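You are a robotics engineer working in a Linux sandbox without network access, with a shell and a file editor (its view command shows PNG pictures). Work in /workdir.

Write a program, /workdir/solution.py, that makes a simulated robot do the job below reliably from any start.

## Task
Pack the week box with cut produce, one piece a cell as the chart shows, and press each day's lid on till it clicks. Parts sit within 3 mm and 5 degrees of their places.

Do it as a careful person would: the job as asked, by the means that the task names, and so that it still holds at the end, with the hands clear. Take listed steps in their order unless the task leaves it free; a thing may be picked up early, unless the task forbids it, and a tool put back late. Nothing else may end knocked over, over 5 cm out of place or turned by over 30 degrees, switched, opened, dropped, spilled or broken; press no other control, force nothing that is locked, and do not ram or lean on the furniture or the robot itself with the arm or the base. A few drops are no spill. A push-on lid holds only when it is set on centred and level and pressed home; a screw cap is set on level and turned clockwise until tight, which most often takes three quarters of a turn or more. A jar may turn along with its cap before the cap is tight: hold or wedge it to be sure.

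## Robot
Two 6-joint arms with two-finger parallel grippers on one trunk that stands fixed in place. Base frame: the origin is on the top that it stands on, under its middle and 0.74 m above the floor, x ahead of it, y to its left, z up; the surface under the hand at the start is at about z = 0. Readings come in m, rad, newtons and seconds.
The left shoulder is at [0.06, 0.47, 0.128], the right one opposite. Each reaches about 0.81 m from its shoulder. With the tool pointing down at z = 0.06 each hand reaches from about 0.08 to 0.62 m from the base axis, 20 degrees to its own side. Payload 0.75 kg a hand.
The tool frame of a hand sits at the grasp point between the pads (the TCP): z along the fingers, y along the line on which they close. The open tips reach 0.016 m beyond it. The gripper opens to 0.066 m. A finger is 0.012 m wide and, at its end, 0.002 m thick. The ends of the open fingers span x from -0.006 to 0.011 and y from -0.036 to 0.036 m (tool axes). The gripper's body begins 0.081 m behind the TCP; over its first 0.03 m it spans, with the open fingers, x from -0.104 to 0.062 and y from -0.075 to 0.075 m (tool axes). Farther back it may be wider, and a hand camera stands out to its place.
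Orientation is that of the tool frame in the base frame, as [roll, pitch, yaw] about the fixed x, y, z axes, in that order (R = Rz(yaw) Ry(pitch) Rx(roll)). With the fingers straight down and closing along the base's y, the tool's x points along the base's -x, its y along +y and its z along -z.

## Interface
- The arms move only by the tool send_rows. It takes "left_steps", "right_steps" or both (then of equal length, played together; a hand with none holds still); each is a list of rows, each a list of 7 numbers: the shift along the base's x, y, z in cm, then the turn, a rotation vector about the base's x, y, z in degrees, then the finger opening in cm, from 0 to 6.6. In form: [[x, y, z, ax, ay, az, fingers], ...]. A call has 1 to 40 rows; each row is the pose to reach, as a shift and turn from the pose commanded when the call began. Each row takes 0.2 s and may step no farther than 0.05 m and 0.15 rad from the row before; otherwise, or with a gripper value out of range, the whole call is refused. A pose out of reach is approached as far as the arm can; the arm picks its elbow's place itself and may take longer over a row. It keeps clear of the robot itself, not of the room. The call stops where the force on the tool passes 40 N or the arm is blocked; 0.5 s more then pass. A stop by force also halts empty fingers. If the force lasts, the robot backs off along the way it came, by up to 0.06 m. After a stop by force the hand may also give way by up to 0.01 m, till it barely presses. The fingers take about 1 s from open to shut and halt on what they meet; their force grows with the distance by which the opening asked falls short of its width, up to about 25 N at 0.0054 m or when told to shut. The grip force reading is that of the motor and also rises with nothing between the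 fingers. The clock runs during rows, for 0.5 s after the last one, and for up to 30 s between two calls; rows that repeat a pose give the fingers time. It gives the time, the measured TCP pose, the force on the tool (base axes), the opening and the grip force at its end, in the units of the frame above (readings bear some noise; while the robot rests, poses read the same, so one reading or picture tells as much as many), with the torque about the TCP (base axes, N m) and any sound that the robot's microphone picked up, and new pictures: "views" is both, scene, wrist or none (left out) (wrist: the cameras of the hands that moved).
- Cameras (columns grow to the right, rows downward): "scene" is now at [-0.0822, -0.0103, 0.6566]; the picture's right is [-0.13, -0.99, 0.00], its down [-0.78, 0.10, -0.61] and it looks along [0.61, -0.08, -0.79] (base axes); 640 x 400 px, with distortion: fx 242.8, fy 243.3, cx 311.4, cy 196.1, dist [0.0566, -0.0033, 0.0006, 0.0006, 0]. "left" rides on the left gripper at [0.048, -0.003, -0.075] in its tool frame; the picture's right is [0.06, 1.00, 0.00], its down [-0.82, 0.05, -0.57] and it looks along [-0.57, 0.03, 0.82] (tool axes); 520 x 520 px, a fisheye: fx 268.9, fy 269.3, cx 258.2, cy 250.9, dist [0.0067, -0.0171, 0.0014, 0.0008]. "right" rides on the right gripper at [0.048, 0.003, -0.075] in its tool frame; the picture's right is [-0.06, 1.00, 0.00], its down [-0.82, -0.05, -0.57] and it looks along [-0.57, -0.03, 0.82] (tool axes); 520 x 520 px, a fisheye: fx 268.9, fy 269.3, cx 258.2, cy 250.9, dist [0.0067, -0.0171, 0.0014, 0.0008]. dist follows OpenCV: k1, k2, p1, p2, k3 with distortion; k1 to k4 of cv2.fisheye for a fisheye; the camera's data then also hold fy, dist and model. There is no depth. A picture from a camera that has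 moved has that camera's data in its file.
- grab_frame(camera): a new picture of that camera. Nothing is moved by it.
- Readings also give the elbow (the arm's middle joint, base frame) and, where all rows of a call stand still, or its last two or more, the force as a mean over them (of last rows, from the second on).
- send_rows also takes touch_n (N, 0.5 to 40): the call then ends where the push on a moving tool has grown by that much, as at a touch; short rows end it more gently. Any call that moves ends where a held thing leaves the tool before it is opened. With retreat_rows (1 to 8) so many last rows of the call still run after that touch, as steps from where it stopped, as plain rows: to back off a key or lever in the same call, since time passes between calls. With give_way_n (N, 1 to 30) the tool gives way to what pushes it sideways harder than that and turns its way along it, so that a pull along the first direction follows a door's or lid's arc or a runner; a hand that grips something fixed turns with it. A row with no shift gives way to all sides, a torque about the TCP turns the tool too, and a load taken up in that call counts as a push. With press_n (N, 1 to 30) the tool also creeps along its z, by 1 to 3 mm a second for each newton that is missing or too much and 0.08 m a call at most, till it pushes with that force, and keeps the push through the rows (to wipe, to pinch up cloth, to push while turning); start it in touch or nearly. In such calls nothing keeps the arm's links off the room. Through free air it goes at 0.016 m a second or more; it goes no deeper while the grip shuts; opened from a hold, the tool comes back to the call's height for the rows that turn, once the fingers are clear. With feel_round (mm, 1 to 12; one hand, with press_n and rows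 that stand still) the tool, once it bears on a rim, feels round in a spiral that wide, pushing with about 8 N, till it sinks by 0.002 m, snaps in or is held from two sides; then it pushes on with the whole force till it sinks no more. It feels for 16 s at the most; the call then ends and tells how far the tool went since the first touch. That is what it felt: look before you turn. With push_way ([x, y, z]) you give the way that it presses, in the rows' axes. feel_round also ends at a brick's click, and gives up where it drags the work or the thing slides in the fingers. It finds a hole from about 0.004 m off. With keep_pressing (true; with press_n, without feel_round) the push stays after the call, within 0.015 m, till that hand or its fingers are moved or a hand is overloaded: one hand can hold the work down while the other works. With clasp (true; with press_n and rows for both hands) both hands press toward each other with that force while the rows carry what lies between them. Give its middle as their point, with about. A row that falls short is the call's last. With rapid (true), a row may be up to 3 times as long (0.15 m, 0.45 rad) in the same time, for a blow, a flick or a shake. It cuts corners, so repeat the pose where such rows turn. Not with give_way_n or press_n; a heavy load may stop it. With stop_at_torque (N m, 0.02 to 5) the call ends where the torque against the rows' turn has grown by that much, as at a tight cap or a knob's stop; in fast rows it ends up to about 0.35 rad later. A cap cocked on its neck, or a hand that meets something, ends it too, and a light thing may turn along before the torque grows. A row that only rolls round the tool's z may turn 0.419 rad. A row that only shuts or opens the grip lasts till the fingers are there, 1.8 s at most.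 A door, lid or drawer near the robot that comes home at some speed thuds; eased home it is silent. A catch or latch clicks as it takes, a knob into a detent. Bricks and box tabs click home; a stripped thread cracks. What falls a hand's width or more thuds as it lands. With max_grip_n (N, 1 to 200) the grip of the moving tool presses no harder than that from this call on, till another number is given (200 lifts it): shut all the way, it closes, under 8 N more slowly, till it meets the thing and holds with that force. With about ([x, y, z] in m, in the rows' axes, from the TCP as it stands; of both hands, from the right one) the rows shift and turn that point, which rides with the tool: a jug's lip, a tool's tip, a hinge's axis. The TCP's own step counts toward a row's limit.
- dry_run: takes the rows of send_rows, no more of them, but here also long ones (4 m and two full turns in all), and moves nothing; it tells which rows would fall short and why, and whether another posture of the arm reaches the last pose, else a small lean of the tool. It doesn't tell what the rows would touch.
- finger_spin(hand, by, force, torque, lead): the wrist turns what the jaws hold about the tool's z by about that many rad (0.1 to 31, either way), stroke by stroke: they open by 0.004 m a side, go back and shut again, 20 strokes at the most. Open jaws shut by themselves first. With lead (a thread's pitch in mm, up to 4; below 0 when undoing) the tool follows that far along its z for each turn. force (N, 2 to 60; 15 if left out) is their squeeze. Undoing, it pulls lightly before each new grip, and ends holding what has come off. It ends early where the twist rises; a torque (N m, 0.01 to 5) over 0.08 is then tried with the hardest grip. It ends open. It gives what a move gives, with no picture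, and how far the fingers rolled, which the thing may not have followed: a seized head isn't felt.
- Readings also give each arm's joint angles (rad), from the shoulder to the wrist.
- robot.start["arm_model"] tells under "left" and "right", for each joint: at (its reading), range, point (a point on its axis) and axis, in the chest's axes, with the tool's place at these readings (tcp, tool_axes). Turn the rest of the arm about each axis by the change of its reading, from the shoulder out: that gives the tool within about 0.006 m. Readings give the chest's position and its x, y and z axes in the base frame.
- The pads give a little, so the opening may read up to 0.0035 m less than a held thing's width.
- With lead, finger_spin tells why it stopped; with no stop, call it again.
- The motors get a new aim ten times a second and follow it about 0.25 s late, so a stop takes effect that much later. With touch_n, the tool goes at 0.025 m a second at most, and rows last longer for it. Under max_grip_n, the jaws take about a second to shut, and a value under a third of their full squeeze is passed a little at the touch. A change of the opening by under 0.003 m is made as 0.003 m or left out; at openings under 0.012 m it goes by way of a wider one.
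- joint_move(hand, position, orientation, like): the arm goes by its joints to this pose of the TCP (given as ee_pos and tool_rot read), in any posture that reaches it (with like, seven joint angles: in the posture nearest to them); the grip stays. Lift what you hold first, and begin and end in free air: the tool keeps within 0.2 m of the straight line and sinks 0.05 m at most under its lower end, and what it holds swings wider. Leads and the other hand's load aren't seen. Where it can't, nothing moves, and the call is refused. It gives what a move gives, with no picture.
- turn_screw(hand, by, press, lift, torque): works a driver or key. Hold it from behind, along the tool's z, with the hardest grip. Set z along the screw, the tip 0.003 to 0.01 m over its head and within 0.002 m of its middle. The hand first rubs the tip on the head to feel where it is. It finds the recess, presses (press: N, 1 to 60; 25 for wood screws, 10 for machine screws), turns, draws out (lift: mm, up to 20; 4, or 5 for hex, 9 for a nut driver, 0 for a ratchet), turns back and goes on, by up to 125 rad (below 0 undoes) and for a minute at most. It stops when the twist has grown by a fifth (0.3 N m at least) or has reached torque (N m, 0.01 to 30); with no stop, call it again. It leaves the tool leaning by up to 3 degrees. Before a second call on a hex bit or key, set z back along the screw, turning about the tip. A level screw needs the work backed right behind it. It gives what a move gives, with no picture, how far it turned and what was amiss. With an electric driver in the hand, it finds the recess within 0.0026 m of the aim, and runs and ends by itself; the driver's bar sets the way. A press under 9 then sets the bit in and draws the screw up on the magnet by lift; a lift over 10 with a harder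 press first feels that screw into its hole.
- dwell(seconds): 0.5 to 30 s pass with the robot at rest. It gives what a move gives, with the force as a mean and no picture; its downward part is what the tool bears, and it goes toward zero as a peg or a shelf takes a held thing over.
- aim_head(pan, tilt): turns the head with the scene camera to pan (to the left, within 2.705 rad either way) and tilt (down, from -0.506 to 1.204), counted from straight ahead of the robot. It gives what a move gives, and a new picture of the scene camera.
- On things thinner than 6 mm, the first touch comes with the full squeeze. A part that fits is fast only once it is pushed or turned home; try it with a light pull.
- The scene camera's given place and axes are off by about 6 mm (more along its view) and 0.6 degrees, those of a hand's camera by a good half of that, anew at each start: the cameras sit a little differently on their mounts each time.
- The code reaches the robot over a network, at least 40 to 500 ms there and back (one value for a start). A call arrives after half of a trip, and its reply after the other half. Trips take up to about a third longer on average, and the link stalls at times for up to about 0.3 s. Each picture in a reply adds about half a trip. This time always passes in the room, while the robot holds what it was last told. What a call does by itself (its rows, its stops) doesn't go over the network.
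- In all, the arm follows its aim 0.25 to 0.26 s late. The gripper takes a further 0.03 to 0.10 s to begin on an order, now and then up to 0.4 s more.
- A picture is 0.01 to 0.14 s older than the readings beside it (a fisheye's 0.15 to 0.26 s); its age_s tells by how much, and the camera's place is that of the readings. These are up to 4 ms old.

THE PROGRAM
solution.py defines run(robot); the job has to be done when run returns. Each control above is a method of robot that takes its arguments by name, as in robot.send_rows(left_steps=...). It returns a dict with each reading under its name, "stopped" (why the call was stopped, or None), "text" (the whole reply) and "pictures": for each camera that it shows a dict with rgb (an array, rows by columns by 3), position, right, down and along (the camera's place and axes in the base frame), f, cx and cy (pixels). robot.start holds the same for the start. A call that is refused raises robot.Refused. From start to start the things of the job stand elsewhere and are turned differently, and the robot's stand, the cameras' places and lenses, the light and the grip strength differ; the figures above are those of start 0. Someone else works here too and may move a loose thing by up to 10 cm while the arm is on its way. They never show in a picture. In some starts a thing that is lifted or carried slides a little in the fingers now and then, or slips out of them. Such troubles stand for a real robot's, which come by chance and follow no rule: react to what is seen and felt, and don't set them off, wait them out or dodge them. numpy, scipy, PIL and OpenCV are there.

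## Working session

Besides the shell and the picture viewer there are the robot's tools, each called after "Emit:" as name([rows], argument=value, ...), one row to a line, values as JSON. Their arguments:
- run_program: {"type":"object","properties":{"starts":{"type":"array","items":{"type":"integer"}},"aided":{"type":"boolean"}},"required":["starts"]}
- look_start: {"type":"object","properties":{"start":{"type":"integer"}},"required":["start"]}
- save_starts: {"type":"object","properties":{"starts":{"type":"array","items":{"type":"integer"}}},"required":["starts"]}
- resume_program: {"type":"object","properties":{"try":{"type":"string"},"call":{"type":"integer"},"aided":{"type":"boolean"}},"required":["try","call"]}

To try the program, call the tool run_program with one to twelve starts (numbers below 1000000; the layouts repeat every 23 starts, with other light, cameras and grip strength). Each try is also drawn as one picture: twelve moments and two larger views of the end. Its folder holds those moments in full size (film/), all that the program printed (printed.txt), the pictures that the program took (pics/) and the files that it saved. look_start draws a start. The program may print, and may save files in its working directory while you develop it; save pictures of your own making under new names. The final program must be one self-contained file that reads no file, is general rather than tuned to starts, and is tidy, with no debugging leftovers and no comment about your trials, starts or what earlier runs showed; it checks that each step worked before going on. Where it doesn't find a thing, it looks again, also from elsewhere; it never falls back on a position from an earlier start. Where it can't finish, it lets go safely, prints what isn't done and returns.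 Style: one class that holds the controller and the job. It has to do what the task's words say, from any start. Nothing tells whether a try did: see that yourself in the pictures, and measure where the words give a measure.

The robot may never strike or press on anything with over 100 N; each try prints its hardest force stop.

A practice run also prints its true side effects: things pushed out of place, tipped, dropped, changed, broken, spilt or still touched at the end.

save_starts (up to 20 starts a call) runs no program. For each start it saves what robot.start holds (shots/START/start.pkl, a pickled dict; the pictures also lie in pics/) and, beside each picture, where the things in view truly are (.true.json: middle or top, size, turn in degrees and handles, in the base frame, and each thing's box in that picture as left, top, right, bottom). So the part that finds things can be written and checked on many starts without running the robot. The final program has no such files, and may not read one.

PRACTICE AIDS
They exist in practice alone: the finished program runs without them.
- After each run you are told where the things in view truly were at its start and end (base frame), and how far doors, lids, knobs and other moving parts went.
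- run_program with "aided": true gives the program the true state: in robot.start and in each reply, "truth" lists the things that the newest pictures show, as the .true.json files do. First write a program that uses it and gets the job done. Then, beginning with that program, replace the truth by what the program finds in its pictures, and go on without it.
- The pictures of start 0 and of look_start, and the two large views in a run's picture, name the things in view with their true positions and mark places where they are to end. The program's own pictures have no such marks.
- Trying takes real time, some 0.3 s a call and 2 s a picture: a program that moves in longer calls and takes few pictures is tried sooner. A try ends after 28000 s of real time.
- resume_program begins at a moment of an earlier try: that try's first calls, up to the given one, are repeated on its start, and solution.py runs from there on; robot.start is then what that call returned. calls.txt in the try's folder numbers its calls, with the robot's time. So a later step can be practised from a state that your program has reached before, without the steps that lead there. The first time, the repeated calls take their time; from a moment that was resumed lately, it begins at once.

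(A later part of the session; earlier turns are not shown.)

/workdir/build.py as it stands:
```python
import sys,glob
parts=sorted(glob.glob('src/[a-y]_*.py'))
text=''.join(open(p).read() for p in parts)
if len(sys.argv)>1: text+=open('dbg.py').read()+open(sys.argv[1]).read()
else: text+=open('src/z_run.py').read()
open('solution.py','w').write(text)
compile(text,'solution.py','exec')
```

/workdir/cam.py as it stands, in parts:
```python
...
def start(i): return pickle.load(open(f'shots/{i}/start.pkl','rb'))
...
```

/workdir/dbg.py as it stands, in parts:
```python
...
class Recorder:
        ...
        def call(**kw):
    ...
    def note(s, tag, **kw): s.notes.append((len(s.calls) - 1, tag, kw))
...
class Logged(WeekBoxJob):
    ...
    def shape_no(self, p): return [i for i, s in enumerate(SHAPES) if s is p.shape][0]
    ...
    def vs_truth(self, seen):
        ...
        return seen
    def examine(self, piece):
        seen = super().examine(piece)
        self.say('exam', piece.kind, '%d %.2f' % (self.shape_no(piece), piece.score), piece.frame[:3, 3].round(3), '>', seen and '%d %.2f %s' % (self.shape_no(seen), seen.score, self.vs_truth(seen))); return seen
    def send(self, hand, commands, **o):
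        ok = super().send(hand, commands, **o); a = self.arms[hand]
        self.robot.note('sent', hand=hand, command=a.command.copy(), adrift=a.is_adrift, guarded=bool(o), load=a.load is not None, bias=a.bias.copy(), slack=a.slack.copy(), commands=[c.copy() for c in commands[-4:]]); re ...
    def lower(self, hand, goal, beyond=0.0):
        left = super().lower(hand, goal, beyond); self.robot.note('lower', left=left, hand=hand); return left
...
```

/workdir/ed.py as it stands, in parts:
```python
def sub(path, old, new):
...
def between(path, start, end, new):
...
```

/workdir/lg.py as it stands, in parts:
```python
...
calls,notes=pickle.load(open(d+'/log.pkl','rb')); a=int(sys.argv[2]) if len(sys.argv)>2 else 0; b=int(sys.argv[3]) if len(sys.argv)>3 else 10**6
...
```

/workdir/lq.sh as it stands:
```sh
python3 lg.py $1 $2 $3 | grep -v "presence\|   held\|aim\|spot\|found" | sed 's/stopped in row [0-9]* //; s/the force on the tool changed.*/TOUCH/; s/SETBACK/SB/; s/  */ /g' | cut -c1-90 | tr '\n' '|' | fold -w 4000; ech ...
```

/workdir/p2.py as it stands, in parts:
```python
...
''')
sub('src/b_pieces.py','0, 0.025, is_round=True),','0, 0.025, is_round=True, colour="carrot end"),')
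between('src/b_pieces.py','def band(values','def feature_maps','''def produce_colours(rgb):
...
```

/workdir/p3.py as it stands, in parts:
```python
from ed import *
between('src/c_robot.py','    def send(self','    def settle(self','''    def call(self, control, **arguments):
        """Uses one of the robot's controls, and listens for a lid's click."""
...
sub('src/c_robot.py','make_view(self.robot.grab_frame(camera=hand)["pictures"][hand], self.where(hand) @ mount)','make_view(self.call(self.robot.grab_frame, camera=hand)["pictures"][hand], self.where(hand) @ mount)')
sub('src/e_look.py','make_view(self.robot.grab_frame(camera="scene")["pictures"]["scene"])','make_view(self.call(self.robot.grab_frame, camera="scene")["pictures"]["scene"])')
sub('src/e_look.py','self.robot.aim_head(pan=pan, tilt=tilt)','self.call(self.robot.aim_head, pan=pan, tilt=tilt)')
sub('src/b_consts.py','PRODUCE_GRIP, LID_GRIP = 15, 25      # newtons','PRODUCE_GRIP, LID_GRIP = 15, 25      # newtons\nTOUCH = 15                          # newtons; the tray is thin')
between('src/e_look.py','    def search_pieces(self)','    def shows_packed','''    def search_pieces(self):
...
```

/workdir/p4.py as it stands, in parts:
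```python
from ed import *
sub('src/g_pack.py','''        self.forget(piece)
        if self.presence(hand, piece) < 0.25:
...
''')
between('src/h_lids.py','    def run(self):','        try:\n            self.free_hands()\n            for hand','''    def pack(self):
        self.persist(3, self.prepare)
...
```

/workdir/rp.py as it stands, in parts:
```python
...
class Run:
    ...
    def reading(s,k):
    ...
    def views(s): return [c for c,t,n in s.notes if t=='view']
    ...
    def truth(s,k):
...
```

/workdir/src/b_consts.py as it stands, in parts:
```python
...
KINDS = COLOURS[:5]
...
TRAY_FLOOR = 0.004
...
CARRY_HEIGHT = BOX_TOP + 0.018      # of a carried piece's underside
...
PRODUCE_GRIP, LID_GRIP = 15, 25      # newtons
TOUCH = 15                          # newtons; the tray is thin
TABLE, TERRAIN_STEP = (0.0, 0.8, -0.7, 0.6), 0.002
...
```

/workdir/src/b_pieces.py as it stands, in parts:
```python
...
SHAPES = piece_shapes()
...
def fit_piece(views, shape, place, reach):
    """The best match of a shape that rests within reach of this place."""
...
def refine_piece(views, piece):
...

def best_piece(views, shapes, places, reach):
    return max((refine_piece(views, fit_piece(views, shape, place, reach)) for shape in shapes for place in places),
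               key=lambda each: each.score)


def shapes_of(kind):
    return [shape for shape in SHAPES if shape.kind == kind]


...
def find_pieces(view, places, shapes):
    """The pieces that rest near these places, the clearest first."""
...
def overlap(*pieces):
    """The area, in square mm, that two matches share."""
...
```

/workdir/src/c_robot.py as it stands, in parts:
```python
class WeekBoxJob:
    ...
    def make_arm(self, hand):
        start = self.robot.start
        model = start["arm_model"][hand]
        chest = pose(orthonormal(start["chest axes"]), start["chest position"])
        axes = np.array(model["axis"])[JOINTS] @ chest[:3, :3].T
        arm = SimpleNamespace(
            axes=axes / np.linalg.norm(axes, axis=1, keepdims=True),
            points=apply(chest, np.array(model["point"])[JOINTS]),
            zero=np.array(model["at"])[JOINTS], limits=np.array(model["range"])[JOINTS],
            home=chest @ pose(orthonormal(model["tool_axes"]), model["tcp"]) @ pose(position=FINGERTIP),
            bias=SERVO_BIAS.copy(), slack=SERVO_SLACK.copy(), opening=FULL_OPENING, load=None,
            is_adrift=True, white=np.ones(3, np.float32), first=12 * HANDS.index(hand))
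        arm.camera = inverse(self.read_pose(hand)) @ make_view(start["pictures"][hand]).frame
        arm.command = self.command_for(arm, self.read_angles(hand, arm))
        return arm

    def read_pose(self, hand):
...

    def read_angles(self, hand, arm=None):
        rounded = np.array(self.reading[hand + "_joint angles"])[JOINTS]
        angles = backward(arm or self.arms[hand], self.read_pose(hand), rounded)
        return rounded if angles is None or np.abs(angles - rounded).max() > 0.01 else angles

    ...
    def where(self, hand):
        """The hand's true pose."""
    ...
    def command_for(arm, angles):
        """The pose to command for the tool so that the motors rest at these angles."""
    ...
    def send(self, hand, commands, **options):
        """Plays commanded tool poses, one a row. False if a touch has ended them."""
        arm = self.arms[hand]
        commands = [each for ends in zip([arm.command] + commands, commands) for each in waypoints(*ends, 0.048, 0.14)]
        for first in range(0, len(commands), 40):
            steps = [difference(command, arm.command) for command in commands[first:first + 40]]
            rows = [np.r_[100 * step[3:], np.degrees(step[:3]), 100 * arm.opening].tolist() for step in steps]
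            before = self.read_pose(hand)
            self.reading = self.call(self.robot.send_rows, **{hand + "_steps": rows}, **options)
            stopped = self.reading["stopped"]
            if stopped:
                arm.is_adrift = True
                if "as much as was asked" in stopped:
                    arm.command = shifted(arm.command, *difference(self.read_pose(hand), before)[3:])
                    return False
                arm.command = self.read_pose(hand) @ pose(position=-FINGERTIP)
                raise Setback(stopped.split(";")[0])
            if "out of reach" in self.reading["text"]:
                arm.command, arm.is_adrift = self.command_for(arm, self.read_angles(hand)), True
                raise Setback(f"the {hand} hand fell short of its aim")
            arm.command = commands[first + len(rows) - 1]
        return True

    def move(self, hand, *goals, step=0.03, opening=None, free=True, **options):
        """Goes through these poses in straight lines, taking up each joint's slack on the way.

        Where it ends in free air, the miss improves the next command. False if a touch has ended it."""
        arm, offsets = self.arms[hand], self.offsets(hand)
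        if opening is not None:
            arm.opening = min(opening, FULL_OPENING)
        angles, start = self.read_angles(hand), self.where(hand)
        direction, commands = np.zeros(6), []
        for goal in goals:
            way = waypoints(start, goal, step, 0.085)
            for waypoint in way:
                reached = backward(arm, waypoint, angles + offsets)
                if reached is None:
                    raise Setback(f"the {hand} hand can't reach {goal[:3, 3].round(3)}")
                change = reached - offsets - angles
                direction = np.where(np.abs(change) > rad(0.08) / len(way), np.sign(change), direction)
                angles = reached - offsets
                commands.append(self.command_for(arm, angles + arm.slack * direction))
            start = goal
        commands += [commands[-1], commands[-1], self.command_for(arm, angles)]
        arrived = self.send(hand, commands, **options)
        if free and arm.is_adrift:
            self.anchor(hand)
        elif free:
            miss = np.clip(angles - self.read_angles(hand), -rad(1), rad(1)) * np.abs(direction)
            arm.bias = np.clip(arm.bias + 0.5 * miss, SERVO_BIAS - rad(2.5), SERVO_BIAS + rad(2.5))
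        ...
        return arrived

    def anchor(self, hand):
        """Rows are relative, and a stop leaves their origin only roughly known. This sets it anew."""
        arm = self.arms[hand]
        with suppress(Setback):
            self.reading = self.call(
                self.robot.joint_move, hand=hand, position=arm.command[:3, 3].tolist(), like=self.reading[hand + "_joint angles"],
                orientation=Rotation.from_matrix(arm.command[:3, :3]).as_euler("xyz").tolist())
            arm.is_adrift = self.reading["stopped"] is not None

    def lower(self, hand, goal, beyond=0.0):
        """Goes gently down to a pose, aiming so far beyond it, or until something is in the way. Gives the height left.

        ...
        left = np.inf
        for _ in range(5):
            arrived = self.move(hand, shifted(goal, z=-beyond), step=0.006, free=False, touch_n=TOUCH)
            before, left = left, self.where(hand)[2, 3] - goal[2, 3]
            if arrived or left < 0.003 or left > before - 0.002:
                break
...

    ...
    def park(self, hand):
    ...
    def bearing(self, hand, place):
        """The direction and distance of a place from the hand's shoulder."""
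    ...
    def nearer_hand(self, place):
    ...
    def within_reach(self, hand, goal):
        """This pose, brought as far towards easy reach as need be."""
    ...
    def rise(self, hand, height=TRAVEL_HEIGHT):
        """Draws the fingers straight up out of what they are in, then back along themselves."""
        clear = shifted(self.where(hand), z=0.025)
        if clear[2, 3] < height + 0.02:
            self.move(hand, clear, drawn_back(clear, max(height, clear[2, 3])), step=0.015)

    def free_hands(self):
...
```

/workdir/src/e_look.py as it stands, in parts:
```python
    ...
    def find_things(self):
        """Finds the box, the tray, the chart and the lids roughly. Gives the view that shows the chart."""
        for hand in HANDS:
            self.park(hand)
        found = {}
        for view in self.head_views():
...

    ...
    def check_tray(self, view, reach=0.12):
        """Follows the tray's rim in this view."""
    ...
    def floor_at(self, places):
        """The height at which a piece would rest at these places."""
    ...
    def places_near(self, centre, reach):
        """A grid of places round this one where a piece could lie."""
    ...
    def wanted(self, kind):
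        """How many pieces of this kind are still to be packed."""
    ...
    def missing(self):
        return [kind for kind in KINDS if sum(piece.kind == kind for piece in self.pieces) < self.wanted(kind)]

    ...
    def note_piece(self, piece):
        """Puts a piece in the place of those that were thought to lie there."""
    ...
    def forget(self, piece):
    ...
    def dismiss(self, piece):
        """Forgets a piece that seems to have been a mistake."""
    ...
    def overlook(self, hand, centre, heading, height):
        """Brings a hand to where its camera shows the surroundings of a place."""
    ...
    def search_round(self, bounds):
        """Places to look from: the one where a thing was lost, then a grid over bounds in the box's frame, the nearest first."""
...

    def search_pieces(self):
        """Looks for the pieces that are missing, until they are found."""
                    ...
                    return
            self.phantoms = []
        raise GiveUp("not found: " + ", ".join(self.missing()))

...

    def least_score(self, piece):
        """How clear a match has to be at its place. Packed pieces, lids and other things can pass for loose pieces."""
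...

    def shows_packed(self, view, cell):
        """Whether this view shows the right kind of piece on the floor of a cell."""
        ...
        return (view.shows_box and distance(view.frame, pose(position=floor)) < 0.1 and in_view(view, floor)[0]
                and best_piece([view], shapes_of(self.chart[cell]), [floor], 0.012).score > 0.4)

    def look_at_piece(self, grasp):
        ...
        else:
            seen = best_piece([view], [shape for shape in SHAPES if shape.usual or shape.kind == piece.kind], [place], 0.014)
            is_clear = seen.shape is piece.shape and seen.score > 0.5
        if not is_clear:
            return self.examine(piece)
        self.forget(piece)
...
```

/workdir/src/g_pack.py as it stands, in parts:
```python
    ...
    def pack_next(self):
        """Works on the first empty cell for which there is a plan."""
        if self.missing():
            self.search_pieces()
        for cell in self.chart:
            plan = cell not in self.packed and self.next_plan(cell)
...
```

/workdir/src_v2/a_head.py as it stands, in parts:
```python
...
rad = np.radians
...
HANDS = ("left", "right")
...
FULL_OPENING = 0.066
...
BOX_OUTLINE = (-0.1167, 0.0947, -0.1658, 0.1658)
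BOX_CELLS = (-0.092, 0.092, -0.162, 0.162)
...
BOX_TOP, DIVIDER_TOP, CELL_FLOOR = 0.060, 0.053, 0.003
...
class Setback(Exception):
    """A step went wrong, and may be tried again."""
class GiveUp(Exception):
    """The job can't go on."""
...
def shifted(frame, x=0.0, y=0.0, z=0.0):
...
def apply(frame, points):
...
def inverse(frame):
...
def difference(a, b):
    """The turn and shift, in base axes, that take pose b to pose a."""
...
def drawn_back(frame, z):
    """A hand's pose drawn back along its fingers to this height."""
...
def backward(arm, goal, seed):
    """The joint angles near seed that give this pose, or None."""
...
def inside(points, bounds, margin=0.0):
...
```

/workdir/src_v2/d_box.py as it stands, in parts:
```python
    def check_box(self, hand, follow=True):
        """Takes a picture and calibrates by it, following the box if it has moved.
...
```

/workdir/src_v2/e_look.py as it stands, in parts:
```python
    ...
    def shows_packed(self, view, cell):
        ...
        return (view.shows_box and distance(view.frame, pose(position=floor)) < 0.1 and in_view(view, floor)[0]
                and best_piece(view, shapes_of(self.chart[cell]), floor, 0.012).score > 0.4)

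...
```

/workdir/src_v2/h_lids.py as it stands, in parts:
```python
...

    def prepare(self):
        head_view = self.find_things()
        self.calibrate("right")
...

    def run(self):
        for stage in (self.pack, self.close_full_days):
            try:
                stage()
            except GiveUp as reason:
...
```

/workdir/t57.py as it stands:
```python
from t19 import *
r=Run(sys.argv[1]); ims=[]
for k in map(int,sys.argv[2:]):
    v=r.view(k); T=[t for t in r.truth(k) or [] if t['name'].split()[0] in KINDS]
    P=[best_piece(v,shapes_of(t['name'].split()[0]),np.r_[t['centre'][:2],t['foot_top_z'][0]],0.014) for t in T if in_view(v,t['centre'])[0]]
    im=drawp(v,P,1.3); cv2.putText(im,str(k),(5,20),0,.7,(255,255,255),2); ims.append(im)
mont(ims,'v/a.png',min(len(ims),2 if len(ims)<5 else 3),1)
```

```bash
cd /workdir && python3 build.py e12.py && python3 -c "import solution" && cat ck.py
```

```text
from rp import *
CH=[['apple','cucumber','kale'],['pineapple','apple','carrot'],['cucumber','kale','pineapple'],['kale','carrot','apple'],['carrot','pineapple','cucumber']]
for d in sorted(glob.glob('runs/'+sys.argv[1]+'*')):
    calls,notes=pickle.load(open(d+'/log.pkl','rb'))
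    cells={}; lids={}; box=None
    for n,kw,r in calls:
        T=r.get('truth') or []
        b=true_box(T)
        if b is None: continue
        box=b
        for t in T:
            p=apply(inverse(box),t['centre']); kind=t['name'].split()[0]
            if kind in KINDS and inside(p,(-.092,.092,-.166,.166)) and p[2]<.045:
                cells[int(round(2-p[1]/DAY_PITCH)),int(round(p[0]/ROW_PITCH+1))]=(kind,t['foot_top_z'][1])
            if 'lid' in t['name']:
                day=[x.lower() for x in DAYS].index(kind); lids[day]=(round(1000*np.hypot(p[0],p[1]-day_y(day)),1),round(1000*p[2]),t.get('tilt'))
    bad=[(c,cells.get(c)) for c in np.ndindex(5,3) if cells.get(c,[0])[0]!=CH[c[0]][c[1]]]
    high=[(c,v) for c,v in cells.items() if v[1]>.052]
    say=[(c,n['text']) for c,t,n in notes if t=='say']
    pres=[float(s.split()[-1]) for c,s in say if s.startswith('presence')]
    last=[r['time_s'] for n,kw,r in calls if 'time_s' in r][-1]
    print(d[5:],'t%.0f'%last,'calls',len(calls),'picks',len(pres),'minpres',sorted(pres)[:2],'bad',bad,'high',high,'lids',len(lids),[v for v in lids.values() if v[0]>2.5 or v[1]!=69],'snaps',sum('snap' in str(r.get('heard')) for n,kw,r in calls))
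    for c,s in say:
        if 'SETBACK' in s: print('     ',c,s[8:120])
```

Emit:
run_program(starts=[53,57,61,62], aided=true)

```text
start 53: the program ran to its end; ended at 660 s after 272 calls; force stops 0; side effects: none; picture: runs/026_start53/film.png
truly, at the start (base frame, m): week box middle [0.296, -0.159, 0.03], turned -95.0 degrees; kale floret middle [0.417, 0.23, 0.023], turned -89.0 degrees; cucumber round middle [0.352, 0.235, 0.024], turned -73.0 degrees; apple wedge middle [0.161, 0.25, 0.018], turned -72.0 degrees; carrot stub middle [0.289, 0.238, 0.019], turned -94.0 degrees; apple wedge middle [0.156, 0.177, 0.018], turned -113.0 degrees; pineapple cube middle [0.227, 0.242, 0.025], turned -94.0 degrees; pineapple cube middle [0.22, 0.171, 0.025], turned -70.0 degrees; kale floret middle [0.412, 0.159, 0.023], turned -95.0 degrees; cucumber round middle [0.348, 0.163, 0.024], turned -108.0 degrees; apple wedge middle [0.152, 0.106, 0.018], turned -113.0 degrees; carrot stub middle [0.283, 0.168, 0.019], turned -115.0 degrees; kale floret middle [0.406, 0.085, 0.023], turned -112.0 degrees; cucumber round middle [0.341, 0.091, 0.024], turned -74.0 degrees; pineapple cube middle [0.213, 0.103, 0.025], turned -109.0 degrees; carrot stub middle [0.279, 0.098, 0.019], turned -74.0 degrees
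truly, at the end (base frame, m): week box middle [0.296, -0.159, 0.03], turned -95.0 degrees; kale floret middle [0.425, 0.231, 0.023], turned -89.0 degrees; cucumber round middle [0.36, 0.235, 0.024], turned -72.0 degrees; apple wedge middle [0.169, 0.248, 0.018], turned -72.0 degrees; carrot stub middle [0.3, 0.237, 0.019], turned -93.0 degrees; apple wedge middle [0.15, -0.004, 0.014], turned -44.0 degrees; pineapple cube middle [0.234, 0.241, 0.025], turned -93.0 degrees; pineapple cube middle [0.228, 0.17, 0.025], turned -70.0 degrees; kale floret middle [0.42, 0.16, 0.023], turned -95.0 degrees; cucumber round middle [0.356, 0.163, 0.024], turned -107.0 degrees; apple wedge middle [0.254, -0.028, 0.018], turned 118.0 degrees; carrot stub middle [0.294, 0.165, 0.019], turned -115.0 degrees; kale floret middle [0.375, -0.029, 0.021], turned -32.0 degrees; cucumber round middle [0.318, -0.028, 0.024], turned -60.0 degrees; pineapple cube middle [0.254, -0.091, 0.025], turned 174.0 degrees; carrot stub middle [0.287, 0.097, 0.019], turned -74.0 degrees
Giving up: not found: apple.
4 0 659.4 273

start 57: the program ran to its end; ended at 1619 s after 680 calls; force stops 0; side effects: none; picture: runs/026_start57/film.png
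truly, at the start (base frame, m): week box middle [0.297, -0.156, 0.03], turned -88.0 degrees; kale floret middle [0.408, 0.26, 0.023], turned -82.0 degrees; cucumber round middle [0.342, 0.257, 0.024], turned -66.0 degrees; apple wedge middle [0.151, 0.248, 0.018], turned -65.0 degrees; carrot stub middle [0.279, 0.252, 0.019], turned -87.0 degrees; apple wedge middle [0.155, 0.175, 0.018], turned -105.0 degrees; pineapple cube middle [0.217, 0.248, 0.025], turned -87.0 degrees; pineapple cube middle [0.22, 0.177, 0.025], turned -63.0 degrees; kale floret middle [0.411, 0.188, 0.023], turned -88.0 degrees; cucumber round middle [0.348, 0.185, 0.024], turned -101.0 degrees; apple wedge middle [0.16, 0.103, 0.018], turned -106.0 degrees; carrot stub middle [0.282, 0.181, 0.019], turned -108.0 degrees; kale floret middle [0.414, 0.115, 0.023], turned -105.0 degrees; cucumber round middle [0.349, 0.113, 0.024], turned -67.0 degrees; pineapple cube middle [0.221, 0.108, 0.025], turned -102.0 degrees; carrot stub middle [0.286, 0.111, 0.019], turned -67.0 degrees
truly, at the end (base frame, m): week box middle [0.298, -0.156, 0.03], turned -88.0 degrees; kale floret middle [0.239, -0.219, 0.021], turned -127.0 degrees; cucumber round middle [0.373, -0.286, 0.018], turned -71.0 degrees; apple wedge middle [0.307, -0.095, 0.021], turned 30.0 degrees; carrot stub middle [0.253, -0.291, 0.026], turned 5.0 degrees; apple wedge middle [0.373, -0.212, 0.016], turned -145.0 degrees; pineapple cube middle [0.311, -0.288, 0.025], turned 91.0 degrees; pineapple cube middle [0.246, -0.095, 0.025], turned -177.0 degrees; kale floret middle [0.298, -0.148, 0.021], turned -126.0 degrees; cucumber round middle [0.248, -0.158, 0.024], turned -173.0 degrees; apple wedge middle [0.237, -0.03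, 0.017], turned -46.0 degrees; carrot stub middle [0.314, -0.222, 0.019], turned -178.0 degrees; kale floret middle [0.365, -0.022, 0.023], turned -52.0 degrees; cucumber round middle [0.301, -0.021, 0.024], turned -166.0 degrees; pineapple cube middle [0.369, -0.156, 0.025], turned -176.0 degrees; carrot stub middle [0.366, -0.086, 0.019], turned -89.0 degrees
15 0 1619.2 681

start 61: the program ran to its end; ended at 1591 s after 654 calls; force stops 0; side effects: none; picture: runs/026_start61/film.png
truly, at the start (base frame, m): week box middle [0.265, -0.146, 0.03], turned -85.0 degrees; kale floret middle [0.502, 0.256, 0.023], turned -88.0 degrees; cucumber round middle [0.437, 0.26, 0.024], turned -71.0 degrees; apple wedge middle [0.245, 0.269, 0.018], turned -70.0 degrees; carrot stub middle [0.374, 0.26, 0.019], turned -92.0 degrees; apple wedge middle [0.242, 0.196, 0.018], turned -111.0 degrees; pineapple cube middle [0.311, 0.263, 0.025], turned -92.0 degrees; pineapple cube middle [0.307, 0.192, 0.025], turned -69.0 degrees; kale floret middle [0.499, 0.185, 0.023], turned -94.0 degrees; cucumber round middle [0.435, 0.187, 0.024], turned -106.0 degrees; apple wedge middle [0.241, 0.124, 0.018], turned -111.0 degrees; carrot stub middle [0.37, 0.19, 0.019], turned -114.0 degrees; kale floret middle [0.495, 0.111, 0.023], turned -110.0 degrees; cucumber round middle [0.43, 0.115, 0.024], turned -73.0 degrees; pineapple cube middle [0.302, 0.123, 0.025], turned -108.0 degrees; carrot stub middle [0.367, 0.12, 0.019], turned -72.0 degrees
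truly, at the end (base frame, m): week box middle [0.264, -0.147, 0.03], turned -85.0 degrees; kale floret middle [0.263, -0.139, 0.021], turned -126.0 degrees; cucumber round middle [0.438, 0.259, 0.023], turned -71.0 degrees; apple wedge middle [0.268, -0.079, 0.018], turned -42.0 degrees; carrot stub middle [0.375, 0.26, 0.019], turned -92.0 degrees; apple wedge middle [0.251, 0.116, 0.017], turned -103.0 degrees; pineapple cube middle [0.312, 0.262, 0.024], turned -92.0 degrees; pineapple cube middle [0.336, -0.144, 0.025], turned 91.0 degrees; kale floret middle [0.324, -0.009, 0.023], turned -43.0 degrees; cucumber round middle [0.216, -0.152, 0.024], turned 152.0 degrees; apple wedge middle [0.202, -0.014, 0.018], turned -142.0 degrees; cucumber round middle [0.263, -0.013, 0.024], turned -70.0 degrees; pineapple cube middle [0.21, -0.082, 0.025], turned -177.0 degrees; carrot stub middle [0.33, -0.077, 0.019], turned -85.0 degrees; monday lid middle [0.548, -0.452, 0.014], turned 14.0 degrees; tuesday lid middle [0.236, -0.468, 0.014], turned 15.0 degrees
Giving up: 12 setbacks in a row.
The hands aren't parked: the right hand can't reach [0.245 0.113 0.115].
11 0 1590.6 655

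start 62: the program ran to its end; ended at 477 s after 156 calls; force stops 0; side effects: none; picture: runs/026_start62/film.png
truly, at the start (base frame, m): week box middle [0.306, -0.156, 0.03], turned -94.0 degrees; kale floret middle [0.457, 0.236, 0.023], turned -86.0 degrees; cucumber round middle [0.392, 0.238, 0.024], turned -70.0 degrees; apple wedge middle [0.2, 0.241, 0.018], turned -69.0 degrees; carrot stub middle [0.329, 0.237, 0.019], turned -90.0 degrees; apple wedge middle [0.199, 0.168, 0.018], turned -109.0 degrees; pineapple cube middle [0.266, 0.237, 0.025], turned -90.0 degrees; pineapple cube middle [0.264, 0.166, 0.025], turned -67.0 degrees; kale floret middle [0.456, 0.165, 0.023], turned -92.0 degrees; cucumber round middle [0.392, 0.166, 0.024], turned -104.0 degrees; apple wedge middle [0.2, 0.097, 0.018], turned -110.0 degrees; carrot stub middle [0.327, 0.167, 0.019], turned -112.0 degrees; kale floret middle [0.454, 0.091, 0.023], turned -109.0 degrees; cucumber round middle [0.39, 0.094, 0.024], turned -71.0 degrees; pineapple cube middle [0.261, 0.098, 0.025], turned -106.0 degrees; carrot stub middle [0.327, 0.096, 0.019], turned -71.0 degrees
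truly, at the end (base frame, m): week box middle [0.306, -0.156, 0.03], turned -94.0 degrees; kale floret middle [0.457, 0.236, 0.023], turned -86.0 degrees; cucumber round middle [0.392, 0.238, 0.024], turned -70.0 degrees; apple wedge middle [0.2, 0.241, 0.018], turned -69.0 degrees; carrot stub middle [0.329, 0.237, 0.019], turned -90.0 degrees; apple wedge middle [0.199, 0.168, 0.018], turned -109.0 degrees; pineapple cube middle [0.266, 0.237, 0.025], turned -90.0 degrees; pineapple cube middle [0.264, 0.166, 0.025], turned -67.0 degrees; kale floret middle [0.456, 0.165, 0.023], turned -92.0 degrees; cucumber round middle [0.393, 0.166, 0.024], turned -104.0 degrees; apple wedge middle [0.205, 0.043, 0.033], turned -43.0 degrees; carrot stub middle [0.327, 0.166, 0.019], turned -112.0 degrees; kale floret middle [0.455, 0.091, 0.023], turned -109.0 degrees; cucumber round middle [0.39, 0.093, 0.024], turned -71.0 degrees; pineapple cube middle [0.267, 0.096, 0.025], turned -101.0 degrees; carrot stub middle [0.327, 0.096, 0.019], turned -71.0 degrees
Giving up: not found: apple.
0 0 476.4 157
```

```bash
cd /workdir && bash lq.sh 026_start62 30 160 | cut -c1-2500; bash lq.sh 026_start53 90 275 | cut -c1-3500; python3 lg.py 026_start61 540 660 | grep -v presence | cut -c1-140 | head -50
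```

```text
38 look left apple 0.87 off 1 true 1 t0|38 pick left apple [0.199 0.097 0.004] h-110 t0 c2.7|45 DROP table apple [0.203 0.05 0.079]|46 SB dropped|55 exam apple 1 0.65 [0.207 0.04 0.004] > None|63 exam apple 1 0.60 [0.208 0.043 0.004] > None|109 exam apple 1 0.60 [0.207 0.041 0.004] > None|117 exam apple 1 0.63 [0.209 0.044 0.004] > None|
93 look left kale 0.82 off 2 true 7 t0|93 pick left kale [0.41 0.09 0.017] h-100 t12 c1.1|99 DROP table kale [0.338 0.037 0.091]|100 SB dropped|109 exam kale 7 0.79 [0.341 0.026 0. ] > 7 0.68 true 10 t44|111 look left kale 0.65 off 4 true 6 t44|111 pick left kale [0.34 0.025 0.013] h-80 t24 c2.2|122 cell (0, 2)|126 look left pineapple 0.85 off 4 true 6 t0|126 pick left pineapple [0.222 0.106 0.026] h-15 t12 c1.1|141 cell (1, 0)|146 look right apple 0.64 off 3 true 4 t0|146 pick right apple [0.158 0.18 0.004] h65 t24 c2.0|152 STOP (right hand): TOUCH|153 STOP (right hand): TOUCH|158 DROP tray apple [0.148 0.157 0.081]|159 SB dropped|169 exam apple 0 0.90 [0.139 0.163 0.004] > 0 0.86 true 5 t0|172 look right apple 0.70 off 2 true 4 t0|172 pick right apple [0.138 0.163 0.004] h80 t18 c4.6|180 DROP table apple [0.241 0.049 0.08 ]|181 SB dropped|199 exam apple 0 0.40 [0.295 0.24 0.004] > 3 0.81 true 5 t12|260 exam apple 0 0.51 [ 0.442 -0.172 0. ] > None|
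545    exam apple 0 0.59 [0.248 0.123 0.004] > 0 0.59 true 6 t116
555    exam apple 0 0.59 [0.247 0.111 0.004] > 0 0.58 true 6 t116
555    pick right apple [0.247 0.112 0.004] h80 t12 c0.8
556    SETBACK the right hand fell short of its aim
567    exam apple 0 0.58 [0.247 0.112 0.004] > 0 0.56 true 7 t116
567    pick right apple [0.247 0.111 0.004] h75 t12 c0.8
568    SETBACK the right hand fell short of its aim
579    exam apple 0 0.56 [0.247 0.111 0.004] > 0 0.57 true 6 t116
579    pick right apple [0.247 0.111 0.004] h75 t12 c0.8
580    SETBACK the right hand fell short of its aim
591    exam apple 0 0.57 [0.247 0.111 0.004] > 5 0.57 true 127 t0
591    SETBACK the apple isn't where it was
599    exam apple 0 0.69 [0.246 0.113 0.004] > 0 0.58 true 5 t116
609    exam apple 0 0.58 [0.247 0.112 0.004] > 0 0.58 true 6 t116
609    pick right apple [0.247 0.112 0.004] h80 t12 c0.8
610    SETBACK the right hand fell short of its aim
621    exam apple 0 0.58 [0.247 0.112 0.004] > 0 0.56 true 5 t116
621    pick right apple [0.247 0.112 0.004] h80 t12 c0.8
622    SETBACK the right hand fell short of its aim
633    exam apple 0 0.56 [0.247 0.112 0.004] > 5 0.57 true 126 t0
633    SETBACK the apple isn't where it was
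641    exam apple 0 0.71 [0.247 0.112 0.004] > 0 0.58 true 5 t116
644    look right apple  0.47 off 4 true 3 t116
644    pick right apple [0.248 0.117 0.004] h70 t12 c0.8
649 STOP stopped in row 4 (right hand): the force on the tool changed by as muc
650 STOP stopped in row 2 (right hand): the force on the tool changed by as muc
651 STOP stopped in row 1 (right hand): the force on the tool changed by as muc
652    SETBACK the fingers didn't get down round the apple
```

```bash
cd /workdir && python3 lg.py 026_start61 470 545 | grep -v presence | cut -c1-130; python3 lg.py 026_start61 554 558 f | cut -c1-150;  python3 lg.py 026_start61 644 656 f | cut -c1-150; python3 - <<'E'
from rp import *
R=Run('026_start61'); print(R.calls[556][2]['text'][-700:])
E
sed -i 's/best_piece(v,shapes_of(t\[.name.\].split()\[0\]),np.r_\[t\[.centre.\]\[:2\],t\[.foot_top_z.\]\[0\]\],0.014)/best_piece([v],shapes_of(t["name"].split()[0]),[np.r_[t["centre"][:2],t["foot_top_z"][0]]],0.014)/' t57.py; python3 t57.py 026_start62 51 53 55; cp v/a.png v/b.png;  python3 t57.py 026_start61 551 553 555; cp v/a.png v/c.png; python3 - <<'E'
from rp import *
R=Run('026_start53'); ks=[k for k in R.views() if k>181 and any(t['name'].startswith('apple') and t['centre'][0]<.16 and abs(t['centre'][1])<.03 for t in R.truth(k) or [])]; print(ks,[t for t in R.truth(ks[0]) if t['name'].startswith('apple')])
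os.system('python3 t57.py 026_start53 '+' '.join(map(str,ks[:3])))
cv2.imwrite('v/a.png',cv2.resize(np.vstack([cv2.imread('v/%s.png'%x) for x in 'bca']),None,fx=.8,fy=.8,interpolation=cv2.INTER_AREA))
E
```

```text
476    cell (3, 1)
481    look left apple *2 0.54 off 1 true 1 t139
481    pick left apple [0.265 0.185 0.012] h-85 t0 c0.1
487    held 42.8 hang 7.7
490 STOP stopped in row 12 (left hand): the held thing left the tool; the comma
490    SETBACK stopped in row 12 (left hand): the held thing left the tool
502    exam apple 0 0.48 [ 0.265 -0.002  0.04 ] > None
545    exam apple 0 0.59 [0.248 0.123 0.004] > 0 0.59 true 6 t116
554 send_rows l 18  t1328.9 [0.2299, 0.108, 0.1214] w65.9 g0.0 [0.8, -3.2, 0.6]  
555    fit 0.95 n157 s5
555    exam apple 0 0.59 [0.247 0.111 0.004] > 0 0.58 true 6 t116
555    pick right apple [0.247 0.112 0.004] h80 t12 c0.8
556 send_rows r 23  t1333.8 [0.241, -0.001, 0.1222] w51.0 g0.1 [-3.2, -9.0, -1.2]  
556    SETBACK the right hand fell short of its aim
557 send_rows l 11  t1337.1 [0.2453, 0.3809, 0.2473] w65.9 g0.0 [1.0, -0.4, -0.8]  
558 send_rows r 8  t1339.3 [0.2445, 0.0947, 0.0983] w65.9 g0.0 [-2.1, -9.8, -2.9]  
644    look right apple  0.47 off 4 true 3 t116
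644    pick right apple [0.248 0.117 0.004] h70 t12 c0.8
645 send_rows r 8  t1579.2 [0.2446, 0.1117, 0.0616] w51.0 g0.1 [-3.8, -11.1, -1.3]  
646 send_rows r 4  t1580.7 [0.2447, 0.1118, 0.0619] w51.0 g0.0 [-4.4, -9.5, -0.8]  
647 send_rows r 4  t1582.1 [0.2447, 0.1115, 0.0583] w51.0 g0.1 [0.3, 2.6, -0.2]  
648    presence apple 0.52
649 send_rows r 10 {'touch_n': 15} t1584.5 [0.2465, 0.1111, 0.0349] w51.0 g0.1 [-0.4, -1.3, -2.4] stopped in row 4 (right hand): the force on the tool
650 send_rows r 7 {'touch_n': 15} t1586.0 [0.2464, 0.1131, 0.0277] w51.0 g0.1 [5.0, 15.4, -1.6] stopped in row 2 (right hand): the force on the tool c
651 send_rows r 5 {'touch_n': 15} t1587.3 [0.2463, 0.1123, 0.0257] w51.0 g0.1 [4.9, 14.6, 0.7] stopped in row 1 (right hand): the force on the tool ch
652 send_rows r 4  t1588.8 [0.2488, 0.1214, 0.0393] w51.0 g0.0 [-2.1, -6.5, 0.7]  
652    SETBACK the fingers didn't get down round the apple
653 send_rows r 9  t1590.6 [0.2449, 0.1146, 0.1083] w51.0 g0.0 [3.0, 9.0, -3.6]  
 1.258, 1.215]
left_elbow: [0.1081, 0.3681, 0.4121]
right_ee_pos: [0.241, -0.001, 0.1222]
right_tool_rot: [3.112, 0.176, -2.032]
right_contact_force: [-3.2, -9.0, -1.2]
right_wrist_torque: [0.21, -0.03, -0.02]
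right_grip_width: 0.051
right_grip_force: 0.1
right_joint angles: [1.197, 0.408, 0.0, 1.367, 0.016, 1.19, 0.079]
right_elbow: [0.1239, -0.308, 0.38]
right hand out of reach, approached as far as the arm can: row 15 (row 15: the arm would meet the other arm; short by 0.012 m and 0.035 rad)
right joints allow a turn about the tool's z of: [2.967, 0.0]
chest position: [-0.0001, -0.0002, 0.1281]
chest axes: [[1.0, 0.0, 0.0], [0.0, 1.0, 0.0], [0.0, 0.0, 1.0]]
head pan, tilt: [-0.108, 0.824]
[185, 187, 190, 193, 195, 197, 199, 201, 204, 206, 208, 211, 213, 215, 218, 221, 224, 226, 228, 231, 233, 235, 237, 239, 241, 243, 246, 249, 252, 254, 256, 258, 260, 262, 264, 266, 268, 270] [{'name': 'apple wedge', 'centre': [0.169, 0.248, 0.018], 'size': [0.053, 0.041, 0.028], 'yaw': -72.0, 'tilt': 0, 'foot_top_z': [0.004, 0.032]}, {'name': 'apple wedge', 'centre': [0.15, -0.004, 0.014], 'size': [0.053, 0.041, 0.028], 'yaw': -44.0, 'tilt': 116, 'foot_top_z': [-0.013, 0.04]}, {'name': 'apple wedge', 'centre': [0.254, -0.028, 0.018], 'size': [0.053, 0.041, 0.028], 'yaw': 118.0, 'tilt': 116, 'foot_top_z': [-0.009, 0.044]}]
```

View /workdir/v/a.png

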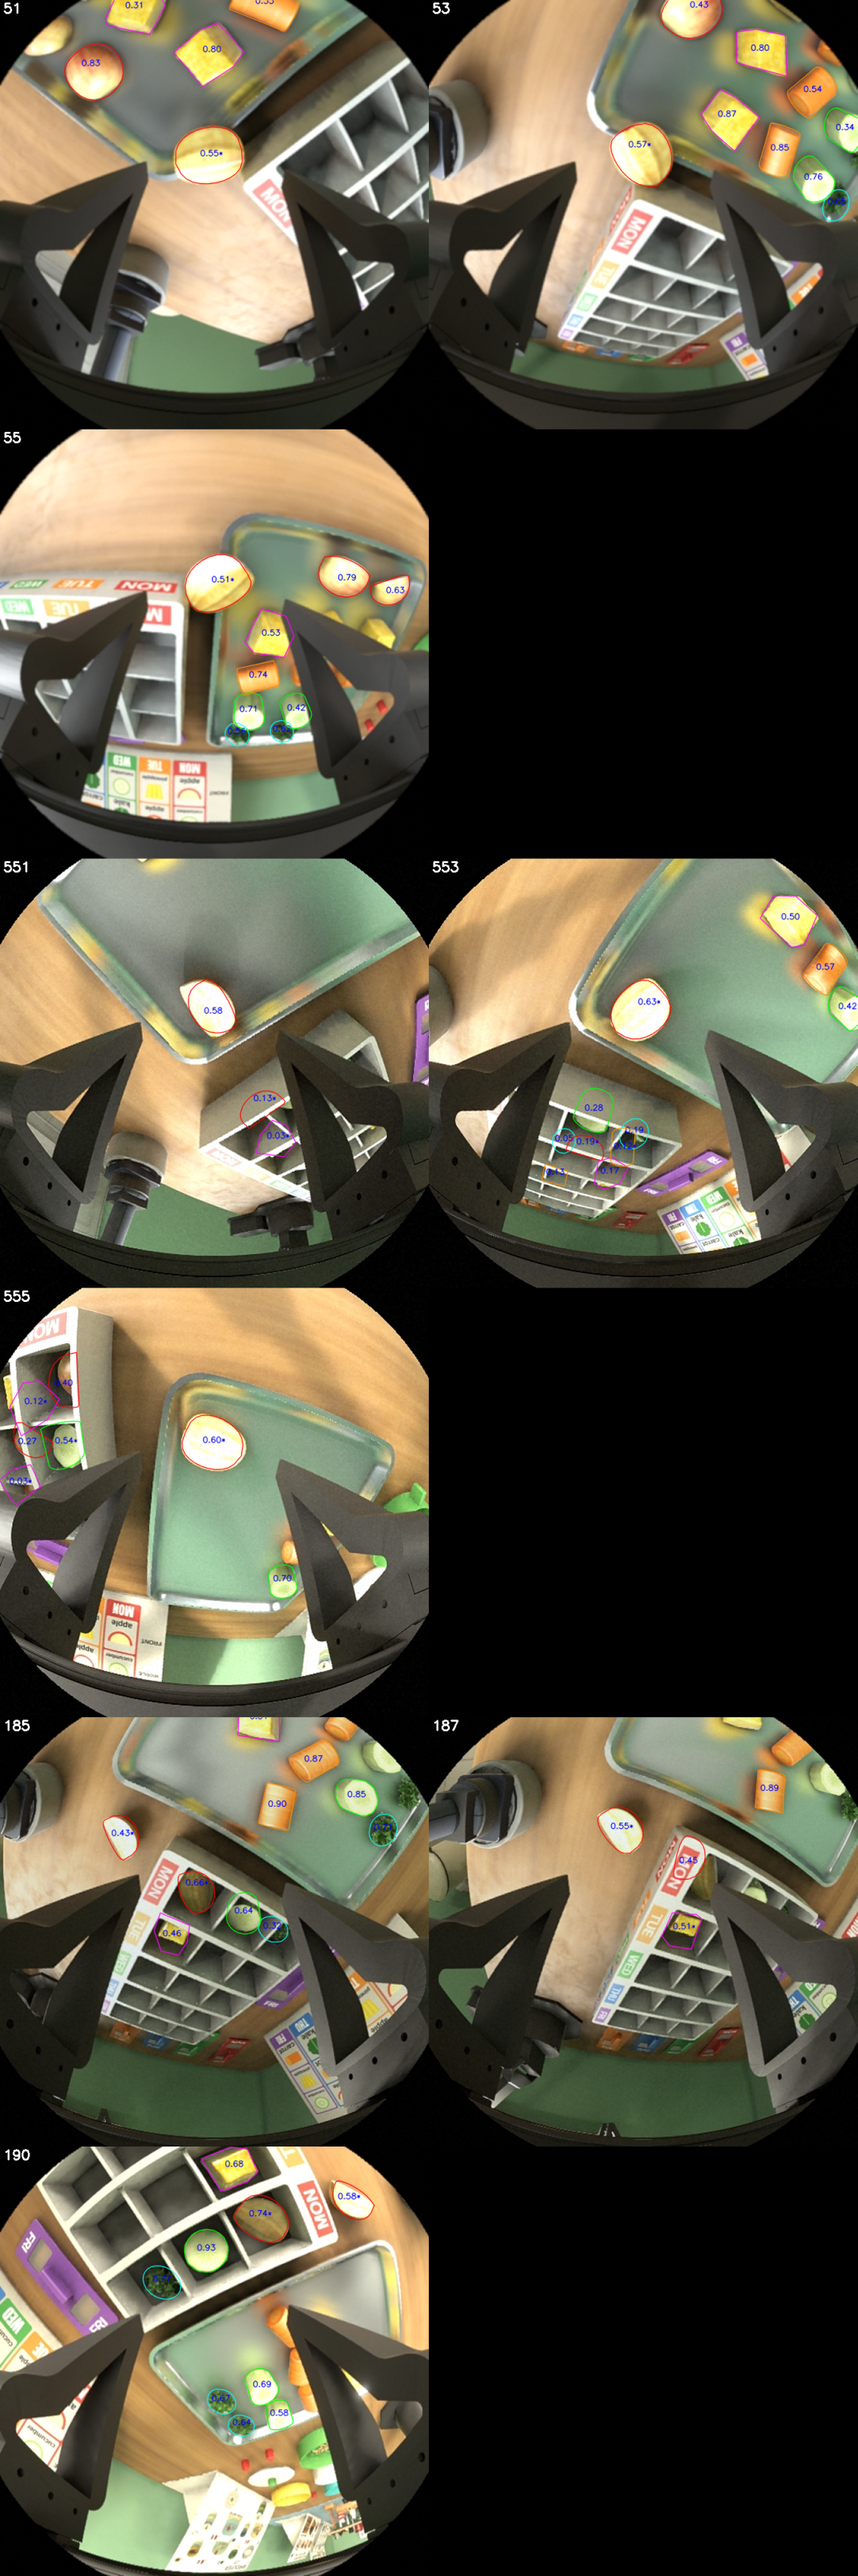

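```bash
cd /workdir && python3 - <<'E'
from ed import *
p='src/c_robot.py'
sub(p,"is_adrift=True, white=","white=")
between(p,"            stopped = self.reading[\"stopped\"]\n","            arm.command = commands[first",'''            stopped = self.reading["stopped"] or "out of reach" in self.reading["text"] and f"the {hand} hand fell short"
            if stopped:
                self.anchor(hand)
                if "as much as was asked" in stopped:
                    return False
                raise Setback(stopped.split(";")[0])
''')
sub(p,"            before = self.read_pose(hand)\n","")
sub(p,"""        if free and arm.is_adrift:
            self.anchor(hand)
        elif free:
""","""        if free:
""")
between(p,"    def anchor(self","    def lower(",'''    def anchor(self, hand):
        """Rows count from the commanded pose, which a stop leaves unknown. This sets it to where the hand rests."""
        arm = self.arms[hand]
        arm.command = self.command_for(arm, self.read_angles(hand))
        with suppress(Setback):
            self.reading = self.call(
                self.robot.joint_move, hand=hand, position=arm.command[:3, 3].tolist(), like=self.reading[hand + "_joint angles"],
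                orientation=Rotation.from_matrix(arm.command[:3, :3]).as_euler("xyz").tolist())

''')
sub(p,"""        for _ in range(5):
            arrived = self.move(hand, shifted(goal, z=-beyond), step=0.006, free=False, touch_n=TOUCH)
""","""        for touch in TOUCHES:
            arrived = self.move(hand, shifted(goal, z=-beyond), step=0.006, free=False, touch_n=touch)
""")
sub('src/b_consts.py',"TOUCH = 15                          # newtons; the tray is thin","TOUCHES = (15, 18, 18, 18, 18)      # newtons; the tray is thin")
sub(p,"""        clear = shifted(self.where(hand), z=0.025)
        if clear[2, 3] < height + 0.02:
            self.move(hand, clear, drawn_back(clear, max(height, clear[2, 3])), step=0.015)
""","""        start = self.where(hand)
        if start[2, 3] < height - 0.005:
            clear = shifted(start, z=np.clip(CARRY_HEIGHT - start[2, 3], 0, 0.025))
            self.move(hand, clear, self.within_reach(hand, drawn_back(clear, height)), step=0.015)
""")
sub(p,"""        arm.command = self.command_for(arm, self.read_angles(hand, arm))
        return arm
""","""        return arm
""")
sub(p,"""    def read_angles(self, hand, arm=None):""","""    def read_angles(self, hand):""")
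sub(p,"backward(arm or self.arms[hand],","backward(self.arms[hand],")
sub(p,"""        self.phantoms = []  ""","""        self.sought_in_vain = 0     # how many missing pieces are left for the end
        self.phantoms = []  """)
sub(p,"opening=FULL_OPENING, load=None,\n            white=","opening=FULL_OPENING, load=None,\n            command=None, white=")
p='src/e_look.py'
sub(p,"""        for hand in HANDS:
            self.park(hand)
        found = {}""","""        for hand in HANDS:
            self.park(hand)
        found = {}""")
sub(p,"""        return [kind for kind in KINDS if sum(piece.kind == kind for piece in self.pieces) < self.wanted(kind)]""",
"""        \"\"\"The kind of each piece that is wanted and not known.\"\"\"
        return [kind for kind in KINDS for _ in range(self.wanted(kind) - sum(piece.kind == kind for piece in self.pieces))]""")
between(p,"    def search_pieces(","    def least_score",'''    def search_pieces(self, thorough):
        """Looks for the missing pieces near where one was lost; if thorough, everywhere until some are found."""
        for turned in rad([0, 50, -50] if thorough else [0]):
            for centre in self.search_round((-0.15, 0.15, -0.15, 0.45))[:None if thorough else 4]:
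                hand = self.nearer_hand(centre)
                self.overlook(hand, centre, self.bearing(hand, centre)[0] + turned, 0.16)
                view = self.check_box(hand)
                self.check_tray(view)
                for cell, kind in self.chart.items():
                    if cell not in self.packed and kind in self.missing() and self.shows_packed(view, cell):
                        self.packed.add(cell)
                for piece in find_pieces(view, self.places_near(centre, 0.12), self.likely_shapes()):
                    if self.missing() and self.is_new(view, piece):
                        self.examine(self.nearer_hand(piece.frame[:3, 3]), piece)
                if not self.missing():
                    return
            if self.pieces:
                return
            self.phantoms = []
        raise GiveUp("not found: " + ", ".join(self.missing()))

    def likely_shapes(self):
        return [shape for shape in SHAPES if shape.usual or shape.kind in self.missing()]

    def is_new(self, view, piece):
        """Whether a match is clear enough, and not that of a known piece. Glare can disguise a piece's kind."""
        is_missing = piece.kind in self.missing()
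        if any(overlap(other, piece) > 400 and (other.kind == piece.kind or other.is_examined or not is_missing)
               for other in self.pieces):
            return False
        sight = apply(inverse(self.box), np.linspace(piece.frame[:3, 3] + [0, 0, 0.018], view.frame[:3, 3], 60))
        behind_box = not inside(sight[0], BOX_CELLS) and (inside(sight, BOX_OUTLINE) & (sight[:, 2] < BOX_TOP + 0.02)).any()
        return piece.score > max(self.least_score(piece), 0.72 * behind_box, 0.5 * (not is_missing))

''')
between(p,"    def examine(","    def shows_packed",'''    def examine(self, hand, piece):
        """Looks at a doubtful piece from three sides and notes what lies there. Gives that, or None."""
        place, views = piece.frame[:3, 3], []
        for heading in self.bearing(hand, place)[0] + rad([-70, 0, 70]):
            self.overlook(hand, place - [0.02 * np.cos(heading), 0.02 * np.sin(heading), 0], heading, place[2] + 0.1)
            views.append(self.check_box(hand))
        self.forget(piece)
        floor, missing = self.floor_at(place), self.missing()
        lifts = (-0.014, -0.007, 0, 0.007, 0.014, 0.021)[0 if floor > TRAY_FLOOR else 2:]       # it may rest on a rim
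        matches = [best_piece(views, [shape], np.r_[place[:2], floor + lift], 0.02) for shape in self.likely_shapes() for lift in lifts]
        seen = max(matches, key=lambda each: each.score * (1 if each.kind in missing else 0.8) * (1 if each.frame[2, 3] == floor else 0.93))
        if seen.score < self.least_score(seen) - 0.04 or not self.wanted(seen.kind):
            return self.dismiss(piece)
        self.note_piece(seen)
        return seen

''')
sub(p,"shapes_of(self.chart[cell]), [floor], 0.012)","shapes_of(self.chart[cell]), floor, 0.012)")
sub(p,"shape.kind == piece.kind], [place], 0.014)","shape.kind == piece.kind], place, 0.014)")
sub(p,"return self.examine(piece)","return self.examine(hand, piece)")
p='src/b_pieces.py'
between(p,"def best_piece(","def shapes_of",'''def best_piece(views, shapes, place, reach):
    return max((refine_piece(views, fit_piece(views, shape, place, reach)) for shape in shapes), key=lambda each: each.score)


''')
p='src/g_pack.py'
sub(p,"""        if self.missing():
            self.search_pieces()
""","""        if len(self.missing()) > self.sought_in_vain or not self.pieces:
            self.search_pieces(thorough=not self.pieces)
        self.sought_in_vain = len(self.missing())
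""")
sub('src/h_lids.py',"""    def prepare(self):
""","""    def prepare(self):
""")
sub('src/h_lids.py',"""    def run(self):
""","""    def run(self):
        for hand in HANDS:
            self.anchor(hand)
""")
p='dbg.py'
sub(p,"""    def examine(self, piece):
        seen = super().examine(piece)""","""    def anchor(self, hand):
        a = self.where(hand); n = len(self.robot.calls); super().anchor(hand); self.robot.note('anchor', hand=hand, moved=difference(self.where(hand), a), done=len(self.robot.calls) > n, force=self.reading[hand + '_contact_force'], stopped=self.reading.get('stopped'))
    def examine(self, hand, piece):
        seen = super().examine(hand, piece)""")
sub(p,"seen and '%d %.2f %s' % (self.shape_no(seen), seen.score, self.vs_truth(seen))","seen and '%d %.2f z%.0f %s' % (self.shape_no(seen), seen.score, 1000 * seen.frame[2, 3], self.vs_truth(seen))")
sub(p,"adrift=a.is_adrift","adrift=not ok")
sub('t57.py','[np.r_[t["centre"][:2],t["foot_top_z"][0]]]','np.r_[t["centre"][:2],max(t["centre"][2]-.018,0)]')
E
python3 - <<'E'
import re
s=open('/workdir/e12.py').read()
print(s[-420:])
E
sed -n '/def pack_next/,$p' src/g_pack.py
```

```text
lf.say('DROP',what,grasp.piece.kind,self.where(hand)[:3,3].round(3)); self.let_go(hand,FULL_OPENING); raise Setback('dropped')
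    def close_full_days(self): pass
SEED=1; TABLE_SHARE=.3
def run(robot):
    def body(j):
        j.run(); j.robot.grab_frame(camera='scene')
    p=builtins.print; globals()['print']=lambda *a: None if str(a[0]).startswith(('Setback','Not done')) else p(*a)
    debug_run(robot,body,Clumsy)

    def pack_next(self):
        """Works on the first empty cell for which there is a plan."""
        if len(self.missing()) > self.sought_in_vain or not self.pieces:
            self.search_pieces(thorough=not self.pieces)
        self.sought_in_vain = len(self.missing())
        for cell in self.chart:
            plan = cell not in self.packed and self.next_plan(cell)
            if plan:
                return self.advance(cell, plan)
        if self.pieces:
            kind = self.pieces[0].kind
            self.dismiss(self.pieces[0])
            raise Setback(f"neither hand can take the {kind} as it lies")
```

```bash
cd /workdir && python3 build.py e12.py && python3 -c "import solution" && python3 t73.py | head -2
```

```text
kale 40 5.2s ('27.0 17.5', 'left', -80, 24, np.float64(0.013), True)
kale 5 2.9s ('18.4 9.3', 'left', -85, 18, np.float64(0.013), True)
```

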